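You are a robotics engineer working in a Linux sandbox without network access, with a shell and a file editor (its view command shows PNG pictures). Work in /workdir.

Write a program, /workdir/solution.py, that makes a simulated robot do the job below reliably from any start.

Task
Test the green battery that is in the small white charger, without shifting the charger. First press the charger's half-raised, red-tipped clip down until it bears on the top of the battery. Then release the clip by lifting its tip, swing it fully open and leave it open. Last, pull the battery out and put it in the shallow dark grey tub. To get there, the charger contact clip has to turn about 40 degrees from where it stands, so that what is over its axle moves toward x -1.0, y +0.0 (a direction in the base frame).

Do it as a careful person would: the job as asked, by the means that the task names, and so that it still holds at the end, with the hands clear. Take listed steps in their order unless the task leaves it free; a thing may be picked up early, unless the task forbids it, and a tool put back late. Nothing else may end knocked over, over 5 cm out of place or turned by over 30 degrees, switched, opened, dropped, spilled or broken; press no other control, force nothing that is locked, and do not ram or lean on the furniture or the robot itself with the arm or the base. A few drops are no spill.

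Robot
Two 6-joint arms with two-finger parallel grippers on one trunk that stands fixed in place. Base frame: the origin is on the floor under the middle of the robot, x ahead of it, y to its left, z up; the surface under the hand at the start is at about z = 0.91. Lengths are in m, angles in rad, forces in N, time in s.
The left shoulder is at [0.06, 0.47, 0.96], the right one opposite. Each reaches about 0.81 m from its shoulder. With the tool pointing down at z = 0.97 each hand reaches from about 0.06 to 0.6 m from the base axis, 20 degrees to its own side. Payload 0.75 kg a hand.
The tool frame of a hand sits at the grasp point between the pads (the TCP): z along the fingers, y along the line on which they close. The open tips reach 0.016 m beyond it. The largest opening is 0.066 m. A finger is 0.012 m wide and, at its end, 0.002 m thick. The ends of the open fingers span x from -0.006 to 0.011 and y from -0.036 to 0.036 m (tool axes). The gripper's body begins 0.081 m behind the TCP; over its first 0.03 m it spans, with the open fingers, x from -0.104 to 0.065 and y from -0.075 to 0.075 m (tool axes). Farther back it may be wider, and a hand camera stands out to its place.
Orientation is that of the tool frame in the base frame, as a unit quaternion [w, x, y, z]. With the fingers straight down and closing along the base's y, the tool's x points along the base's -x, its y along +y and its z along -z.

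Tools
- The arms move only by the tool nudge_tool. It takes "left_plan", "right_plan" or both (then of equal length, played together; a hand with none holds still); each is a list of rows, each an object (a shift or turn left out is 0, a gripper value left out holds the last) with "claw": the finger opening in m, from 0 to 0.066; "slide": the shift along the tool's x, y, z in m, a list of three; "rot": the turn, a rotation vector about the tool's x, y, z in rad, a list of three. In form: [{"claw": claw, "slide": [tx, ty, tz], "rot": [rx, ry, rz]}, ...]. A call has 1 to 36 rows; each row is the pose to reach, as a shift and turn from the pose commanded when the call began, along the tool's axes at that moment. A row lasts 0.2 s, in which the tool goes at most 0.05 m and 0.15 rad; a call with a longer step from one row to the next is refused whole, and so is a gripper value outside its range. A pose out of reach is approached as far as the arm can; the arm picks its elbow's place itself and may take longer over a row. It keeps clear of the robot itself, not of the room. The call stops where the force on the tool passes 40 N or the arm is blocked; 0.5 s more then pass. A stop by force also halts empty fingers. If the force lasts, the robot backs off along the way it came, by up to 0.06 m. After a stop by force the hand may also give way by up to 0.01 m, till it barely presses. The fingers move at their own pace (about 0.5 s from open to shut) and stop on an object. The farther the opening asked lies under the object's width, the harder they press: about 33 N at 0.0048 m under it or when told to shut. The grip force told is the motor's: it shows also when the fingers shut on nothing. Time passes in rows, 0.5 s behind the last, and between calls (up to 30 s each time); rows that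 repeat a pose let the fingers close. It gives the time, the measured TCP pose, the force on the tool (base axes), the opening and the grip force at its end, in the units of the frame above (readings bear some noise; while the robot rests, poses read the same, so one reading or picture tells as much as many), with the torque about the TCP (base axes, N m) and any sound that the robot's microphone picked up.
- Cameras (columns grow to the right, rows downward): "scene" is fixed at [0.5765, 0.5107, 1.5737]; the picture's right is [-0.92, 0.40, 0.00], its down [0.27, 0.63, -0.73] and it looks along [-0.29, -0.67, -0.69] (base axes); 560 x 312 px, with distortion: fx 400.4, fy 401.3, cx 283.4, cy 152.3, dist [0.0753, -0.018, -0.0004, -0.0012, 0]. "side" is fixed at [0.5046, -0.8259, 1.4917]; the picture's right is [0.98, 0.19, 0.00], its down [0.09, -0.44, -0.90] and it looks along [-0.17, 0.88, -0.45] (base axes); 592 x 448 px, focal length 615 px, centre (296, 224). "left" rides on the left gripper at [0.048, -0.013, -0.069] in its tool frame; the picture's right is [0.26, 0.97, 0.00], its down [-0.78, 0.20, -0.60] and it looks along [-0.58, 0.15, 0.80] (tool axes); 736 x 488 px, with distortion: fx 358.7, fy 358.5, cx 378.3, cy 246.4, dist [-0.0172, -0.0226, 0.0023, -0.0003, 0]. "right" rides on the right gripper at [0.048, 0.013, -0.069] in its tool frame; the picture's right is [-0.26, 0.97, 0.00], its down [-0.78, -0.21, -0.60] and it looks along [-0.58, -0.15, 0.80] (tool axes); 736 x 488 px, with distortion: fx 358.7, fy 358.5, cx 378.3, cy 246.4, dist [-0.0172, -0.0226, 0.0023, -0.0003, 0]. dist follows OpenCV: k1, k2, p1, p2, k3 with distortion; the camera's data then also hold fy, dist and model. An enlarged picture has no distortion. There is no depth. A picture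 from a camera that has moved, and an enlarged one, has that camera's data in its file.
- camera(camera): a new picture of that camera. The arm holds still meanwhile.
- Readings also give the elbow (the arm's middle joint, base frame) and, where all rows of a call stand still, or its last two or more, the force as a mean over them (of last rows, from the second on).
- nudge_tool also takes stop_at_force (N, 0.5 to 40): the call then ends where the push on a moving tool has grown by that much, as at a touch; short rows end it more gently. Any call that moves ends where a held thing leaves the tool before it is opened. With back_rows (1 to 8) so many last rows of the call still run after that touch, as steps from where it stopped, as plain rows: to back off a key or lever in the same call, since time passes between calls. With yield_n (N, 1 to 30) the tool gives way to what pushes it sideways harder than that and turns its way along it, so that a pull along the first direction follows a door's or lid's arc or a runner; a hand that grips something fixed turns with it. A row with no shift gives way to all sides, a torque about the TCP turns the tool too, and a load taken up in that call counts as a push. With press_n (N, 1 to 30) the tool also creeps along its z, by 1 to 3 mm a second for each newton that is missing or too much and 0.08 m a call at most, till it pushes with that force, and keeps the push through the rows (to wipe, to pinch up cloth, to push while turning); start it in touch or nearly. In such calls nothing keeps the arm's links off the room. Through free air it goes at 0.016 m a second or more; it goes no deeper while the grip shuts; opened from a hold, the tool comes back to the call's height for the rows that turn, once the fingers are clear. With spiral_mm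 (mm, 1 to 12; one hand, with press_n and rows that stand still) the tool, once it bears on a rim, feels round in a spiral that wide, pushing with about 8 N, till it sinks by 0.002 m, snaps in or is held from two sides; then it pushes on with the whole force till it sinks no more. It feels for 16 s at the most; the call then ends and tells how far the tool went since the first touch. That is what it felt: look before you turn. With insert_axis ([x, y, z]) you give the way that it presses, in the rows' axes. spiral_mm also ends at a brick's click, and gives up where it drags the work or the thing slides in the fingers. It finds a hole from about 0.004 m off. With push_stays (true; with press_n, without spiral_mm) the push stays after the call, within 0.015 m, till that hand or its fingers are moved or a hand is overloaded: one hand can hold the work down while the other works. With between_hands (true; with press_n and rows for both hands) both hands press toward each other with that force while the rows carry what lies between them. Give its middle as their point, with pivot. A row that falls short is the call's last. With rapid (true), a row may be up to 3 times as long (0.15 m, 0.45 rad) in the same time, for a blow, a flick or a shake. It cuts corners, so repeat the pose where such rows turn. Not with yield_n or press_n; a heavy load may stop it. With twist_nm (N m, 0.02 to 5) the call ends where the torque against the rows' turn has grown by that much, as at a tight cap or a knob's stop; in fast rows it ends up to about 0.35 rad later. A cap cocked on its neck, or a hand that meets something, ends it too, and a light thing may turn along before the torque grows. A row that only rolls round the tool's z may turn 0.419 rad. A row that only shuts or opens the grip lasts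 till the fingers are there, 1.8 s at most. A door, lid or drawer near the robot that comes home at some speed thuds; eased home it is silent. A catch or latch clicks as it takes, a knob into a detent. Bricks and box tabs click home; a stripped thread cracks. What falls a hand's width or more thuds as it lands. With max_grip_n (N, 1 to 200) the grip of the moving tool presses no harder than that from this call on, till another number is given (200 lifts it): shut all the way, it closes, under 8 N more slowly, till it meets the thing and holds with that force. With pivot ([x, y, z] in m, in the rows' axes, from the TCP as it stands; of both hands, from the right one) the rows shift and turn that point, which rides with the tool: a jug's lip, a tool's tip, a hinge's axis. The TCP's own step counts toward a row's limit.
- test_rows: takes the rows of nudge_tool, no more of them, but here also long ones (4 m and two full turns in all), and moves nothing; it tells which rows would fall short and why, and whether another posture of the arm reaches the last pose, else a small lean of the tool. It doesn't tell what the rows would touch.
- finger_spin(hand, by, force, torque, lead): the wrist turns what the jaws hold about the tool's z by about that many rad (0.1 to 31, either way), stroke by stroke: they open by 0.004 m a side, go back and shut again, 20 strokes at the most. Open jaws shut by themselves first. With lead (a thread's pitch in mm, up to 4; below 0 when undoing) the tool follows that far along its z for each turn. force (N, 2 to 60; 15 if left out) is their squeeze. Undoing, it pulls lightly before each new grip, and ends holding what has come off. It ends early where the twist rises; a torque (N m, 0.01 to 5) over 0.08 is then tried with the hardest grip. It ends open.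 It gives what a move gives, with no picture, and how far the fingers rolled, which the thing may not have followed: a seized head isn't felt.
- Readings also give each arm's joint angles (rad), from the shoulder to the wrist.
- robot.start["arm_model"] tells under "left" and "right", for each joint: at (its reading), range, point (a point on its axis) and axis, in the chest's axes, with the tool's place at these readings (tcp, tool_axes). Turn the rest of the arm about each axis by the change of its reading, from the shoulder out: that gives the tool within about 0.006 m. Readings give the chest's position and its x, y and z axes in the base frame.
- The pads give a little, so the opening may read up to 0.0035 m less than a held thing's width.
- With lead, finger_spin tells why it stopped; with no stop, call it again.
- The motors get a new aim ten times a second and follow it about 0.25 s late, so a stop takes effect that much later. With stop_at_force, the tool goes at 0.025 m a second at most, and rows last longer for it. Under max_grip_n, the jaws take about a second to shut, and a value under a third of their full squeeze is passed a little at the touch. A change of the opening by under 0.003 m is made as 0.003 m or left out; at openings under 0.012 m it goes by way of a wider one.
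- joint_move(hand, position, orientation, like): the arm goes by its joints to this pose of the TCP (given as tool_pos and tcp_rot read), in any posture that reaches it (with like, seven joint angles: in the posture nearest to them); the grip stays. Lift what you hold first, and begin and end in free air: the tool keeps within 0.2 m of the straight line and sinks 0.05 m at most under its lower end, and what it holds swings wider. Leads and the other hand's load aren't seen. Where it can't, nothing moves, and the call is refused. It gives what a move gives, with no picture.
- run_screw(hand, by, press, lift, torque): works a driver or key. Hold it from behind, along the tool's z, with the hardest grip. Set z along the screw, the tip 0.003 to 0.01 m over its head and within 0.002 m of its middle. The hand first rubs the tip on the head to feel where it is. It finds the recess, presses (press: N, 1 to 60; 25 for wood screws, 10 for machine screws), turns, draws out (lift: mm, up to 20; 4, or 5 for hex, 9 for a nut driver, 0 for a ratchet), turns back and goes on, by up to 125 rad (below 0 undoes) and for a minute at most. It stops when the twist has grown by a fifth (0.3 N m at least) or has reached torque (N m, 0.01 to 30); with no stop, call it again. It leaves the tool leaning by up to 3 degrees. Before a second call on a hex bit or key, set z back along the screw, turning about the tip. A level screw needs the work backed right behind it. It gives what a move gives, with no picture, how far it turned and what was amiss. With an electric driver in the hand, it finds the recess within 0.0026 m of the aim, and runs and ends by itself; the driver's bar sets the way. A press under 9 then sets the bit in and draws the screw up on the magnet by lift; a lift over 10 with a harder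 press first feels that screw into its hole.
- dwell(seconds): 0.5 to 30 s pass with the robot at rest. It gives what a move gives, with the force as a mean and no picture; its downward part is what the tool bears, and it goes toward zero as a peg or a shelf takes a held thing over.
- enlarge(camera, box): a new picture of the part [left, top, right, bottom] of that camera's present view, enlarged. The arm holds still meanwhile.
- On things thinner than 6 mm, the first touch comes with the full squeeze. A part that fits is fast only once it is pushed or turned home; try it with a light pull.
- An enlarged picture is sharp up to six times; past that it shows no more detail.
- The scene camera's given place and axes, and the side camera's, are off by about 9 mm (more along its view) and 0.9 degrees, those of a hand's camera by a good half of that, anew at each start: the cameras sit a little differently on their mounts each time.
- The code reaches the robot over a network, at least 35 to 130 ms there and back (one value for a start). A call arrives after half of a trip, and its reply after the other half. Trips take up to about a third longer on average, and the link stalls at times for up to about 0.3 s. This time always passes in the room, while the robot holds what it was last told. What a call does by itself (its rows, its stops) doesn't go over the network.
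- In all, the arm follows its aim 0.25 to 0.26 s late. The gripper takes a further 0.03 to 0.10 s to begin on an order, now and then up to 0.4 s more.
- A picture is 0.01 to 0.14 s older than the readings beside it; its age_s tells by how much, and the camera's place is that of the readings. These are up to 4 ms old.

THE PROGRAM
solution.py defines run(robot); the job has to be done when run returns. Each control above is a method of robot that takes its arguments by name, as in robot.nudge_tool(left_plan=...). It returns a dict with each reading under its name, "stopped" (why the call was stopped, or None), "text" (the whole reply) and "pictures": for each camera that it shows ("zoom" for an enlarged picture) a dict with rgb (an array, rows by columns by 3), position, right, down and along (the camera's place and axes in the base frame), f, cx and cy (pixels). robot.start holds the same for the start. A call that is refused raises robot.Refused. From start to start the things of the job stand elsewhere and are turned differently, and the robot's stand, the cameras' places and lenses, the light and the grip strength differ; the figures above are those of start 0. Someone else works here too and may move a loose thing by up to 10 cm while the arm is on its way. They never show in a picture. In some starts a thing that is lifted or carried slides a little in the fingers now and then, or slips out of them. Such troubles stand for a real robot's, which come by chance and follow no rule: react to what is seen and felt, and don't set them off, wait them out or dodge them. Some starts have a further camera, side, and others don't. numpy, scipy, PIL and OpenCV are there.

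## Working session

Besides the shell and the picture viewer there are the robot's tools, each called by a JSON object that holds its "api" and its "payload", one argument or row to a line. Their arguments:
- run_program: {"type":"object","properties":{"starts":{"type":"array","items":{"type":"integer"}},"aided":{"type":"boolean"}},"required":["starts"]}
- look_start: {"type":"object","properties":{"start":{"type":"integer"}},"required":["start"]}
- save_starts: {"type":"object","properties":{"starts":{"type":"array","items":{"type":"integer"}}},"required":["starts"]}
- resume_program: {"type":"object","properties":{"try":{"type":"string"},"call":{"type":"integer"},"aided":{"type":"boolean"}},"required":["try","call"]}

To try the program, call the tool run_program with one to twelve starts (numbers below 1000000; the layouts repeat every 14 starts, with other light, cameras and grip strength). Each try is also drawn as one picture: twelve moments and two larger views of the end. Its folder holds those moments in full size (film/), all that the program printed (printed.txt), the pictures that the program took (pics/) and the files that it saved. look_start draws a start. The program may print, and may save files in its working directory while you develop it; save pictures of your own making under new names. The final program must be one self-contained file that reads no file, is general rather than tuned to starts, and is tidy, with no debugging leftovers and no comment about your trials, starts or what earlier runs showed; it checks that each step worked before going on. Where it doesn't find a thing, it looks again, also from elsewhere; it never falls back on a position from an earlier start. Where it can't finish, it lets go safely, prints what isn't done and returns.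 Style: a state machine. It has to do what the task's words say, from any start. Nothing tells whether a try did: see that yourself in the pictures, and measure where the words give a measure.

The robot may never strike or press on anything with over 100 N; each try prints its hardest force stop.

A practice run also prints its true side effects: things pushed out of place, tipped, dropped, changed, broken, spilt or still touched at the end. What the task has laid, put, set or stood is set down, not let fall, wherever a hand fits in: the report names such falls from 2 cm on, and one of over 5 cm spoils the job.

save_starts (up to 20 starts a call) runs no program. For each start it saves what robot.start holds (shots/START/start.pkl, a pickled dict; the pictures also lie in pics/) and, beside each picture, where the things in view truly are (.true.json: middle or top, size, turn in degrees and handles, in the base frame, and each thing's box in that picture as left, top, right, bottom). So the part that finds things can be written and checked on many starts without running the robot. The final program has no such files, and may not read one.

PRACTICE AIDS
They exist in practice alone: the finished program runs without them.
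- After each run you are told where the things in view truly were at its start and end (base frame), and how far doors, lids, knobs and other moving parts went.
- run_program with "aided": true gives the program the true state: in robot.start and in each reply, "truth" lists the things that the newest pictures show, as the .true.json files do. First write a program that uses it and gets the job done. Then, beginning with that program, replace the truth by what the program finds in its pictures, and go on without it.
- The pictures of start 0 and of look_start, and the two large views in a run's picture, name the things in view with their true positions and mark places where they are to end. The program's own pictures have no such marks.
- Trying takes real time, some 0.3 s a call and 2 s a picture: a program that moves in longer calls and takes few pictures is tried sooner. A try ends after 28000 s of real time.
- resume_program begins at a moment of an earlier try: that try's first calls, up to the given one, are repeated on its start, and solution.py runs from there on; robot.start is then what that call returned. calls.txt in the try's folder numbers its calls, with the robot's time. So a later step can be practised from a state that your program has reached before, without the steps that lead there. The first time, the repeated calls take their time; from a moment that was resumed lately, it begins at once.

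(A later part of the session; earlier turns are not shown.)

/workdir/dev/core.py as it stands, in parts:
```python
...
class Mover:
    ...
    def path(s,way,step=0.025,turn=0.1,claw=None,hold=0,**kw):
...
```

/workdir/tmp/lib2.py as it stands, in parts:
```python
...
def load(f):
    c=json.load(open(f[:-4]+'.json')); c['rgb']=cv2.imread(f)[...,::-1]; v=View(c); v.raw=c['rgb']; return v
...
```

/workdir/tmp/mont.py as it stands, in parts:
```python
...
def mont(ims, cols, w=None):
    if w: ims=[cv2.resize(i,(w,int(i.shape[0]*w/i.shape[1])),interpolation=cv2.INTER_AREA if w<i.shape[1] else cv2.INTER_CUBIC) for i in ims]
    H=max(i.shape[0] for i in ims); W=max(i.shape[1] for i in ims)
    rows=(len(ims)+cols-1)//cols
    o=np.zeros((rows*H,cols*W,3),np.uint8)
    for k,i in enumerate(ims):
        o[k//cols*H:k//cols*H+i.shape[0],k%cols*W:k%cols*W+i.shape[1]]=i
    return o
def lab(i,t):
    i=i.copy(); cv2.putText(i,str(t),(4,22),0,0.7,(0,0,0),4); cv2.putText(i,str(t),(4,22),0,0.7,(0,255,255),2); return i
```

```bash
cd /workdir; cat dev/exp8.py
```

```text
def run(robot):
    s=robot.start; T={t['name']:t for t in s['truth'][::-1]}; o=_old
    b=np.array(T['rechargeable battery']['centre']); h='left' if b[1]>0 else 'right'
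    tub=np.array(T['battery tub']['top'])
    spy(robot,tub,.08,'side'); spy(robot,tub,.08,'scene')
    a=Arm(robot,h); C=[level([b[0],b[1],.9265],0)]
    r=Arm(robot,'right' if h=='left' else 'left'); sg=1 if h=='right' else -1
    r.follow(r.sweep(r.pose,frame(pointing(-sg*.3,rad(90)),[.28,sg*.35,1.16])))
    a.mount=o['calibrate'](o['View'](s['pictures'][h]),h,.066)[0]
    def sight(kind,*args):
        v=o['View'](robot.camera(camera=h)['pictures'][h]); P=inverse(a.pose@a.mount)@C[0]
        r=o['find_charger'](v,a.pose@a.mount) if kind=='find' else o['track_charger'](v,P,*args)
        if r and r[1]>.6: C[0]=a.anchor(r[0],.9265,0.)
        print('sight',kind,r and np.round(r[1:],2),((C[0][:2,3]-b[:2])*1000).round(1),round(a.rise*1000,1),np.degrees(turn_of(a.lean)).round(2))
    def at(x,z,M,pt=(0,0,0)): return C[0]@frame(M,np.array([x,0,z])-M@pt)
    O=np.array([.020,.0555]); LOW=(.0076,0,.016); UP=(-.0024,0,.016)
    def arc(th,r,n): th=rad(th); return O+r*np.array([-np.cos(th),np.sin(th)])+n*np.array([np.sin(th),np.cos(th)])
    see=lambda:spy(robot,b+[-.015,0,.035])
    a.follow(a.sweep(a.pose,at(-.11,.12,pointing(0,rad(60))))); sight('find')
    M=pointing(0,rad(35))
    a.glide(at(-.14,.08,M)); sight('track',.012,.03)
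    a.settle(at(-.09,.06,M)); sight('track',.006,.01)
    a.glide(at(-.05,.115,M,LOW),at(*arc(54,.05,.005),M,LOW),claw=0.003); a.settle(at(*arc(54,.05,.005),M,LOW))
    a.glide(*[at(*arc(t,.05,.005),M,LOW) for t in range(50,-4,-5)],step=.005); see()
    a.glide(at(-.035,.075,M,LOW),at(-.09,.06,M),step=.01); a.grip(.066); sight('track',.006,.01,False)
    a.settle(at(-.055,.037,M,UP),claw=.003)
    a.settle(at(-.030,.037,M,UP),step=.005)
    a.glide(at(-.030,.062,M,UP),*[at(*arc(t,.049,-.001),M,UP) for t in range(15,101,5)],step=.0045)
    a.glide(at(-.02,.105,M,UP),at(-.09,.06,M)); a.grip(.066); sight('track',.006,.01)
    G=(.0025,0,.007)
    a.settle(at(-.03,.043,M,G),claw=.03)
    a.settle(at(0,.040,M,G),step=.005)
    a.grip(0.0); a.look()
    if a.width>.017: return
    a.glide(at(0,.07,M,G),step=.004,learn=False); see()
    a.glide(at(-.09,.085,M,G))
    held=inverse(frame(M,-M@G))@frame(turn(np.pi/2*Y),[0,0,-.012])
    spot=np.array([.44,.02*np.sign(b[1]),.917])
    if norm(spot-tub)<.11: spot[1]+=.12*np.sign(spot[1]-tub[1])
    w=spot-a.chain.shoulder; yaw=np.arctan2(w[1],w[0])+.4*np.sign(b[1])
    def lay(z): return level(spot+z*Z,yaw)@frame(turn(np.pi*X))@inverse(held)
    print(lay(0),a.chain.joints(lay(0)),a.chain.stretch(lay(0)))
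    a.follow(a.sweep(a.pose,lay(.09))); a.look()
    a.settle(lay(.04)); a.look(); t=spy(robot,spot+.02*Z)
    dz=t['rechargeable battery']['centre'][2]-.957
    a.glide(lay(.006-dz),step=.005); spy(robot,spot)
    a.glide(lay(.002-dz),step=.002,learn=False); spy(robot,spot)
    a.grip(.02); spy(robot,spot)
    a.glide(lay(.04),step=.005); spy(robot,spot); a.grip(.066); a.look()
    a.glide(lay(.09)); a.look()
    robot.dwell(seconds=5); spy(robot,spot)
    w=tub-r.chain.shoulder; hd=np.arctan2(w[1],w[0])
    a.follow(a.sweep(a.pose,frame(pointing(sg*.3,rad(90)),[.28,-sg*.35,1.16])))
    M=pointing(hd,rad(65))
    for back in (.13,.09,.05):
        P=frame(M,tub-back*M[:,2])
        if r.chain.reaches(P): r.follow(r.sweep(r.pose,P)); r.look()
    spy(robot,spot)
```

View /workdir/start0/pics/000_scene.png

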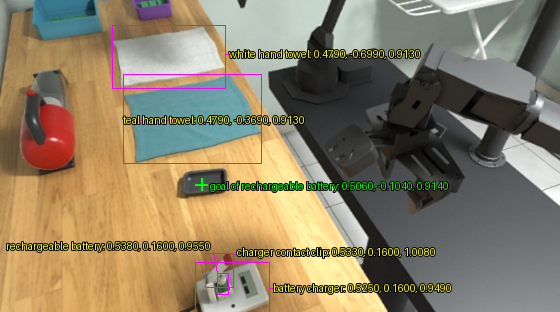

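```bash
cd /workdir; ls runs/010_start0 runs/010_start0/pics runs/010_start0/film; cat runs/010_start0/printed.txt | cut -c1-200 | head -80; python3 -c "
import json
for t in json.load(open('shots/0/pics/000_scene.true.json'))['things']: print(t)
"
```

```text
runs/010_start0:
calls.txt
film
film.png
pics
printed.txt
solution.py

runs/010_start0/film:
00_0s.png
01_7s.png
02_22s.png
03_28s.png
04_45s.png
05_51s.png
06_64s.png
07_69s.png
08_82s.png
09_87s.png
10_102s.png
11_104s.png

runs/010_start0/pics:
000_left.json
000_left.png
000_right.json
000_right.png
000_scene.json
000_scene.png
000_side.json
000_side.png
001_zoom.json
001_zoom.png
002_zoom.json
002_zoom.png
008_left.json
008_left.png
010_left.json
010_left.png
012_left.json
012_left.png
020_zoom.json
020_zoom.png
023_left.json
023_left.png
033_left.json
033_left.png
040_left.json
040_left.png
042_zoom.json
042_zoom.png
048_left.json
048_left.png
051_left.json
051_left.png
053_zoom.json
053_zoom.png
055_zoom.json
055_zoom.png
057_zoom.json
057_zoom.png
060_zoom.json
060_zoom.png
062_zoom.json
062_zoom.png
064_left.json
064_left.png
067_left.json
067_left.png
070_zoom.json
070_zoom.png
075_right.json
075_right.png
078_right.json
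078_right.png
080_right.json
080_right.png
081_zoom.json
081_zoom.png
   truth ('clip', 45.0) ('tery', [0.538, 0.16, 0.955], 0, 90.0) (' tub', [0.506, -0.104, 0.914], None, -14.0) ('rger', [0.525, 0.16, 0.949], 0, -90.0)
   truth ('clip', 45.0) ('tery', [0.538, 0.16, 0.955], 0, 90.0) (' tub', [0.506, -0.104, 0.914], None, -14.0) ('rger', [0.525, 0.16, 0.949], 0, -90.0)
  r 6 to [ 0.28 -0.35  1.16] err [-1.8 -0.3  1.4] dq [ 1. -9.  0.  3.  2. -2.  4.] F [-6.8, -5.2, -7.4] w 0.066 
  l 9 to [0.428 0.16  1.046] err [-1.2 -0.   0.6] dq [ 2. -2.  0.  1.  1.  3.  0.] F [0.8, -0.1, 6.1] w 0.066 
sight find [0.87 0.18] [ 1.8 -3.3] -3.0 [-2.4   2.65  1.71]
  l 7 to [0.4   0.157 1.01 ] err [0.1 0.3 0.5] dq [-2. -3.  0.  2.  0. -4.  3.] F [1.7, -1.8, 6.3] w 0.066 
sight track [0.84 0.37] [ -1.4 -11.7] -7.3 [-1.71  2.42  2.77]
  l 4 to [0.447 0.148 0.994] err [-1.  -0.3 -0.6] dq [ 2. -1.  0.  1.  5.  0. -3.] F [-10.1, 12.0, 0.0] w 0.066 
sight track [0.78 0.37] [ -2.1 -11.9] -6.4 [-1.97  2.23  3.02]
  l 10 to [0.522 0.148 1.047] err [-1.2 -0.8  1.7] dq [ 4. -2.  0. -0. -6.  5.  8.] F [-13.3, 11.6, -0.2] w 0.0039 
  l 1 to [0.522 0.148 1.047] err [ 0.5 -0.8  1.6] dq [-1. -1.  0. -5.  7. -3. -9.] F [-9.0, 6.2, 2.1] w 0.0039 
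  l 1 to [0.522 0.148 1.047] err [-0.3 -0.9  1.3] dq [ 2. -0.  0. -3. -1.  2.  0.] F [-0.5, -0.1, 6.7] w 0.0039 
  l 1 to [0.522 0.148 1.047] err [-1.1 -0.8 -1.5] dq [ 2. -0.  0.  5. -2. -3.  5.] F [-2.6, -2.0, 7.1] w 0.0039 
  l 11 to [0.497 0.148 1.009] err [ 2.1 -0.3  1. ] dq [ -4.   3.   0. -10.  10.  -1. -13.] F [1.9, -1.9, 7.4] w 0.0039 
   truth ('clip', -0.1) ('tery', [0.541, 0.161, 0.955], 0, 89.0) (' tub', [0.506, -0.104, 0.914], None, -14.0) ('rger', [0.529, 0.161, 0.949], 0, -90.0) (' tub', [0.506, -0.104, 0.92], 0, -14.0)
  l 8 to [0.446 0.148 0.993] err [0.3 0.4 0. ] dq [  1.   1.   0.   3. -12.   2.  14.] F [11.6, -14.3, -1.8] w 0.0039 
sight track [0.77 0.26] [  2.4 -10.9] -6.8 [-1.92  2.23  3.32]
  l 2 to [0.471 0.149 0.978] err [ 0.7  0.9 -1.9] dq [-4.  3.  0. -1.  8. -3. -2.] F [-10.8, 10.7, 1.0] w 0.0029 
  l 1 to [0.471 0.149 0.978] err [-0.1 -0.1  1.3] dq [-0. -3.  0.  0. -1. -1. -1.] F [12.0, -12.8, -4.3] w 0.0029 
  l 6 to [0.496 0.149 0.978] err [ 0.5  2.2 -1.5] dq [-5. -2.  0.  6.  0. -7.  1.] F [-9.1, 11.0, 0.8] w 0.0029 
  l 1 to [0.496 0.149 0.978] err [-0.1 -0.5 -0.8] dq [ 2.  4.  0. -4.  6.  5. -3.] F [-9.1, 13.1, -0.2] w 0.0029 
  l 25 to [0.553 0.149 1.044] err [-0.7 -0.  -1.2] dq [ 2.  2.  0. -3.  7.  7.  0.] F [-15.5, 12.9, -2.9] w 0.0029 
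  l 10 to [0.45  0.149 0.993] err [ 0.7 -1.4  1. ] dq [ 0.  2.  0. -3. -7. -3.  5.] F [10.9, -13.2, -3.0] w 0.0029 
sight track [0.72 0.37] [  2.2 -10.8] -6.4 [-2.05  2.2   3.31]
  l 4 to [0.506 0.149 0.982] err [-1.2 -0.3 -1. ] dq [  4.   0.   0.   6. -13.   2.  14.] F [-12.5, 10.9, -0.1] w 0.0299 
  l 1 to [0.506 0.149 0.982] err [-0.7 -0.4 -0.7] dq [ 1.  1.  0. -2. 11.  2. -9.] F [-11.1, 11.1, -0.2] w 0.0299 
  l 7 to [0.536 0.149 0.979] err [0.5 0.4 0.2] dq [ -1.   2.   0.  -7.  16.   5. -16.] F [-12.8, 11.1, 0.2] w 0.0299 
  l 8 to [0.536 0.149 1.009] err [0.6 0.9 0.2] dq [-2. -1.  0.  1.  1. -2. -0.] F [2.8, -0.9, -7.7] w 0.0127 
   truth ('clip', 100.0) ('tery', [0.541, 0.161, 0.985], 1, 89.0) (' tub', [0.506, -0.104, 0.914], None, -14.0) ('rger', [0.529, 0.161, 0.949], 0, -90.0) (' tub', [0.506, -0.104, 0.92], 0, -14.0)
  l 7 to [0.446 0.149 1.024] err [0.3 0.3 0.7] dq [-2. -4.  0.  5. -6. -8.  5.] F [11.2, -14.7, -2.3] w 0.0122 
[[ 0.7305 -0.4526  0.5115  0.4239]
 [-0.3707 -0.8917 -0.2596  0.0282]
 [ 0.5736  0.     -0.8192  0.9213]
 [ 0.      0.      0.      1.    ]] [ 0.98    0.4818  0.      1.4763 -0.4572  0.6875 -2.3484] 0.8020475380212805
  l 38 to [0.424 0.028 1.018] err [-0.1  1.4 -1.6] dq [ 0.  1.  0.  3. -4.  5.  8.] F [-11.7, 17.2, -6.0] w 0.012 
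  l 4 to [0.424 0.028 0.968] err [-0.8  0.9 -1.4] dq [ 1. -1.  0.  6. -3. -0.  2.] F [2.5, -3.7, 5.2] w 0.012 
  l 1 to [0.424 0.028 0.968] err [0.7 0.2 0.3] dq [-0. -1.  0.  2. -6. -4. -2.] F [-9.6, 15.0, -1.7] w 0.012 
   truth ('clip', 100.0) ('tery', [0.444, 0.026, 0.964], 90, -118.0) (' tub', [0.506, -0.104, 0.914], None, -14.0) (' tub', [0.506, -0.104, 0.92], 0, -14.0) ('rger', [0.529, 0.161, 0.949], 0, -90.0)
  l 9 to [0.424 0.028 0.927] err [ 1.8 -0.2  1.1] dq [-3.  0.  0. -2. -1. -5. -4.] F [1.5, -3.6, 6.2] w 0.012 
   truth ('clip', 100.0) ('tery', [0.446, 0.026, 0.924], 90, -117.0) (' tub', [0.506, -0.104, 0.914], None, -14.0) (' tub', [0.506, -0.104, 0.92], 0, -14.0) ('rger', [0.529, 0.161, 0.949], 0, -90.0)
  l 3 to [0.424 0.028 0.923] err [ 2.  -0.5  3.8] dq [ -0.  -3.   0.  -3. -13.  -2.   8.] F [3.2, -4.5, 10.4] w 0.012 
   truth ('clip', 100.0) ('tery', [0.446, 0.026, 0.923], 90, -117.0) (' tub', [0.506, -0.104, 0.914], None, -14.0) (' tub', [0.506, -0.104, 0.92], 0, -14.0) ('rger', [0.529, 0.161, 0.949], 0, -90.0)
   truth ('clip', 100.0) ('tery', [0.446, 0.026, 0.917], 90, -118.0) (' tub', [0.506, -0.104, 0.914], None, -14.0) (' tub', [0.506, -0.104, 0.92], 0, -14.0) ('rger', [0.529, 0.161, 0.949], 0, -90.0)
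  l 9 to [0.424 0.028 0.968] err [ 0.7 -0.6  0.3] dq [ 1.  3.  0. -4. -7.  2.  6.] F [0.2, 0.6, -8.9] w 0.02 
   truth ('clip', 100.0) ('tery', [0.446, 0.026, 0.917], 90, -118.0) (' tub', [0.506, -0.104, 0.914], None, -14.0) (' tub', [0.506, -0.104, 0.92], 0, -14.0) ('rger', [0.529, 0.161, 0.949], 0, -90.0)
  l 4 to [0.424 0.028 1.018] err [0.1 0.4 1.1] dq [-1. -0.  0. -4.  4.  6. -3.] F [0.6, -1.0, -7.2] w 0.0658 
   truth ('clip', 100.0) ('tery', [0.446, 0.026, 0.917], 90, -118.0) (' tub', [0.506, -0.104, 0.914], None, -14.0) (' tub', [0.506, -0.104, 0.92], 0, -14.0) ('rger', [0.529, 0.161, 0.949], 0, -90.0)
  l 36 to [0.28  0.35  1.166] err [1.3 0.6 2.4] dq [ -6.  -1.   0.  -7.   2.  -2. -13.] F [8.6, -6.7, 7.8] w 0.0658 
  r 13 to [ 0.464 -0.139  1.032] err [ 1.1  0.8 -2.1] dq [ -0.  12.   0. -13.   0.  12.  -3.] F [-11.0, -9.3, -3.6] w 0.066 
  r 3 to [ 0.477 -0.128  0.996] err [-0.7  0.6  0.2] dq [ 2. -1.  0.  0. -0.  0.  2.] F [2.8, 2.0, 7.2] w 0.066 
  r 3 to [ 0.49  -0.117  0.959] err [-0.4 -1.2 -1.1] dq [-1.  2.  0. -2. -0.  9. -2.] F [-13.0, -10.3, -1.8] w 0.066 
   truth ('clip', 100.0) ('tery', [0.446, 0.026, 0.917], 90, -118.0) (' tub', [0.506, -0.104, 0.914], None, -14.0) (' tub', [0.506, -0.104, 0.92], 0, -14.0) ('rger', [0.529, 0.161, 0.949], 0, -90.0)
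{'name': 'charger contact clip', 'centre': [0.533, 0.16, 1.008], 'handles': [[0.523, 0.16, 1.021]], 'moves': 'turns', 'axis': [0.0, 1.0, 0.0], 'pivot': [0.558, 0.16, 0.982], 'now': 45.0, 'shut_open': [-4.0, 100.0], 'box': [205, 253, 233, 287]}
{'name': 'rechargeable battery', 'centre': [0.538, 0.16, 0.955], 'size': [0.014, 0.014, 0.05], 'yaw': 90.0, 'tilt': 0, 'foot_top_z': [0.93, 0.98], 'box': [217, 273, 228, 294]}
{'name': 'battery tub', 'top': [0.506, -0.104, 0.914], 'size': [0.074, 0.044], 'yaw': -14.0}
{'name': 'teal hand towel', 'centre': [0.479, -0.369, 0.913], 'corners': [[0.333, -0.227, 0.913], [0.33, -0.509, 0.915], [0.634, -0.517, 0.913], [0.636, -0.235, 0.914]], 'top_z': 0.915, 'own_corners': [[0.634, -0.517, 0.913], [0.636, -0.235, 0.914], [0.333, -0.227, 0.913], [0.33, -0.509, 0.915]], 'lies_open': 1.0, 'box': [123, 74, 261, 163]}
{'name': 'battery charger', 'centre': [0.525, 0.16, 0.949], 'size': [0.08, 0.11, 0.078], 'yaw': -90.0, 'tilt': 0, 'foot_top_z': [0.91, 0.987], 'box': [195, 262, 269, 314]}
{'name': 'white hand towel', 'centre': [0.479, -0.699, 0.913], 'corners': [[0.333, -0.557, 0.913], [0.33, -0.839, 0.915], [0.634, -0.847, 0.913], [0.636, -0.565, 0.913]], 'top_z': 0.916, 'own_corners': [[0.634, -0.847, 0.913], [0.636, -0.565, 0.913], [0.333, -0.557, 0.913], [0.33, -0.839, 0.915]], 'lies_open': 1.0, 'box': [112, 25, 225, 88]}
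{'name': 'empty can', 'centre': [0.42, 0.55, 0.967], 'size': [0.066, 0.066, 0.115], 'yaw': 56.0, 'tilt': 0, 'foot_top_z': [0.91, 1.025]}
```

View /workdir/runs/010_start0/film.png

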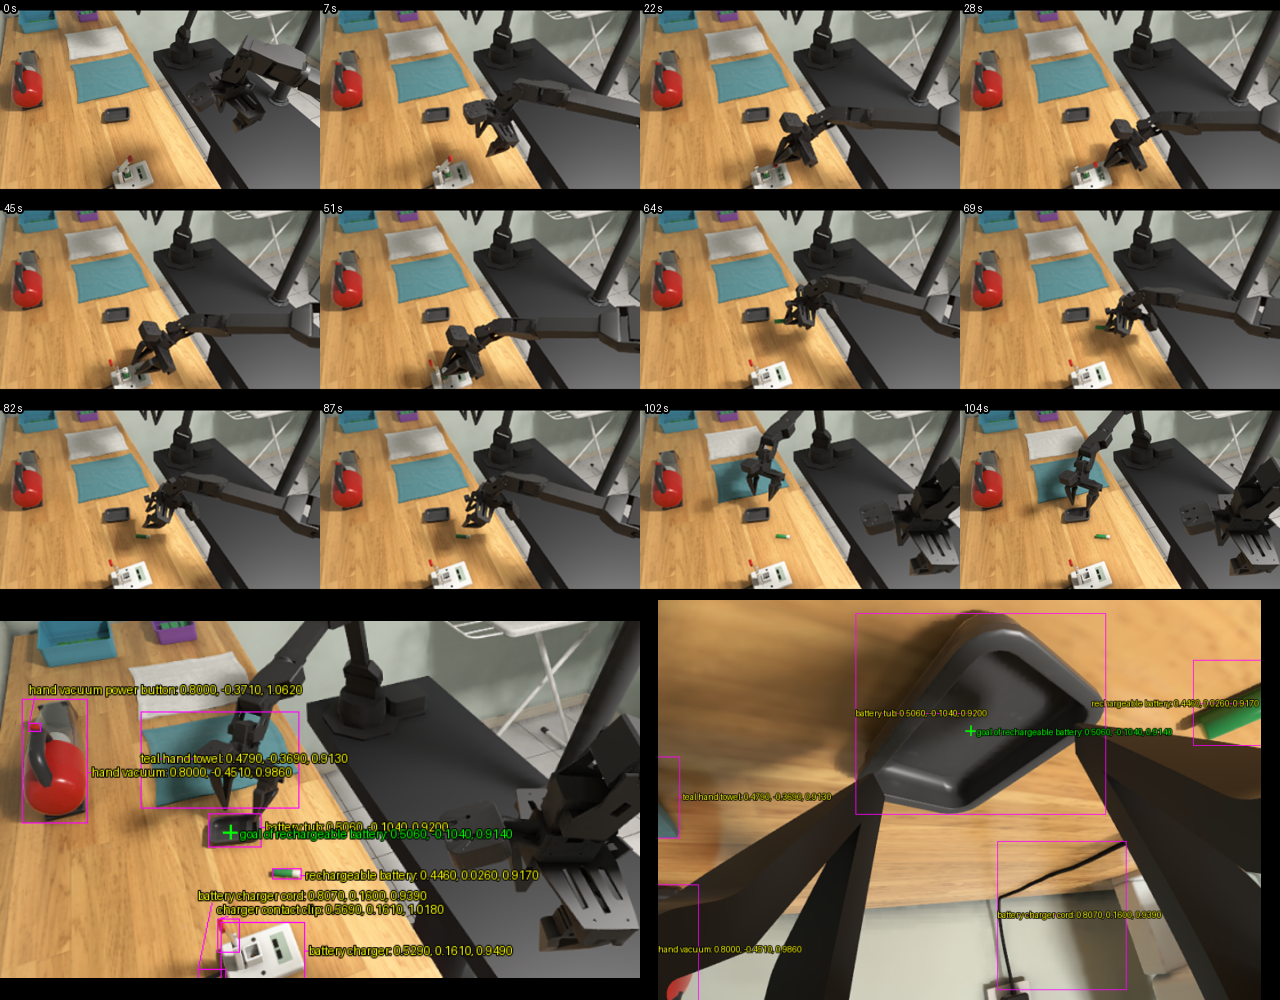

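```bash
cd /workdir; cat tmp/mont.py; python3 -c "
import sys,glob; sys.path.insert(0,'tmp')
from mont import *
fs=sorted(glob.glob('runs/010_start0/pics/0*_left.png'))[1:]+sorted(glob.glob('runs/010_start0/pics/0*_right.png'))[1:]
cv2.imwrite('tmp/a.png',mont([lab(cv2.imread(f),f[-13:-4]) for f in fs],4,400))
"; cat runs/010_start0/calls.txt | head -20; python3 -c "
import pickle,numpy as np
s=pickle.load(open('shots/0/start.pkl','rb')); print(s.keys()); print(s['arm_model']['left'])"
```

```text
import cv2, numpy as np, sys
def mont(ims, cols, w=None):
    if w: ims=[cv2.resize(i,(w,int(i.shape[0]*w/i.shape[1])),interpolation=cv2.INTER_AREA if w<i.shape[1] else cv2.INTER_CUBIC) for i in ims]
    H=max(i.shape[0] for i in ims); W=max(i.shape[1] for i in ims)
    rows=(len(ims)+cols-1)//cols
    o=np.zeros((rows*H,cols*W,3),np.uint8)
    for k,i in enumerate(ims):
        o[k//cols*H:k//cols*H+i.shape[0],k%cols*W:k%cols*W+i.shape[1]]=i
    return o
def lab(i,t):
    i=i.copy(); cv2.putText(i,str(t),(4,22),0,0.7,(0,0,0),4); cv2.putText(i,str(t),(4,22),0,0.7,(0,255,255),2); return i
1 0.1 s enlarge
2 0.2 s enlarge
3 1.1 s joint_move
4 3.4 s nudge_tool
5 4.4 s joint_move
6 7.2 s nudge_tool
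7 7.4 s camera
8 9.9 s nudge_tool
9 10.0 s camera
10 11.9 s nudge_tool
11 12.0 s camera
12 15.1 s nudge_tool
13 16.4 s nudge_tool
14 17.6 s nudge_tool
15 18.8 s nudge_tool
16 22.1 s nudge_tool
17 22.2 s enlarge
18 24.8 s nudge_tool
19 26.4 s nudge_tool
20 26.6 s camera
dict_keys(['stopped', 'text', 'time', 'left_tool_pos', 'left_tcp_rot', 'left_contact_force', 'left_moment', 'left_gripper_width', 'left_finger_force', 'left_joint angles', 'left_elbow', 'right_tool_pos', 'right_tcp_rot', 'right_contact_force', 'right_moment', 'right_gripper_width', 'right_finger_force', 'right_joint angles', 'right_elbow', 'chest position', 'chest axes', 'pictures', 'arm_model'])
{'at': [0.85434, -0.05166, 0.0, 1.36083, 0.00087, 1.84289, 0.85277], 'range': [[-3.05433, 3.05433], [-1.81514, 1.22173], [0.0, 0.0], [0.03491, 3.10669], [-3.05433, 3.05433], [-1.8326, 2.19911], [-3.05433, 3.05433]], 'point': [[0.06, 0.47, -0.048], [0.06, 0.47, 0.0], [0.06, 0.47, 0.0], [0.0889, 0.4368, 0.3027], [0.2158, 0.2911, 0.3544], [0.2792, 0.2183, 0.3803], [0.2784, 0.2191, 0.2755]], 'axis': [[0.0, 0.0, -1.0], [0.7541, 0.6568, 0.0], [0.0, 0.0, 0.0], [0.7541, 0.6568, 0.0], [-0.6344, 0.7284, -0.2586], [0.7542, 0.6566, -0.0009], [0.0076, -0.0074, 0.9999]], 'slides': [False, False, False, False, False, False, False], 'tcp': [0.2778, 0.2198, 0.1805], 'tool_axes': [[-1.0, 0.0009, 0.0068], [0.0009, 1.0, 0.0074], [-0.0068, 0.0074, -1.0]]}
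```

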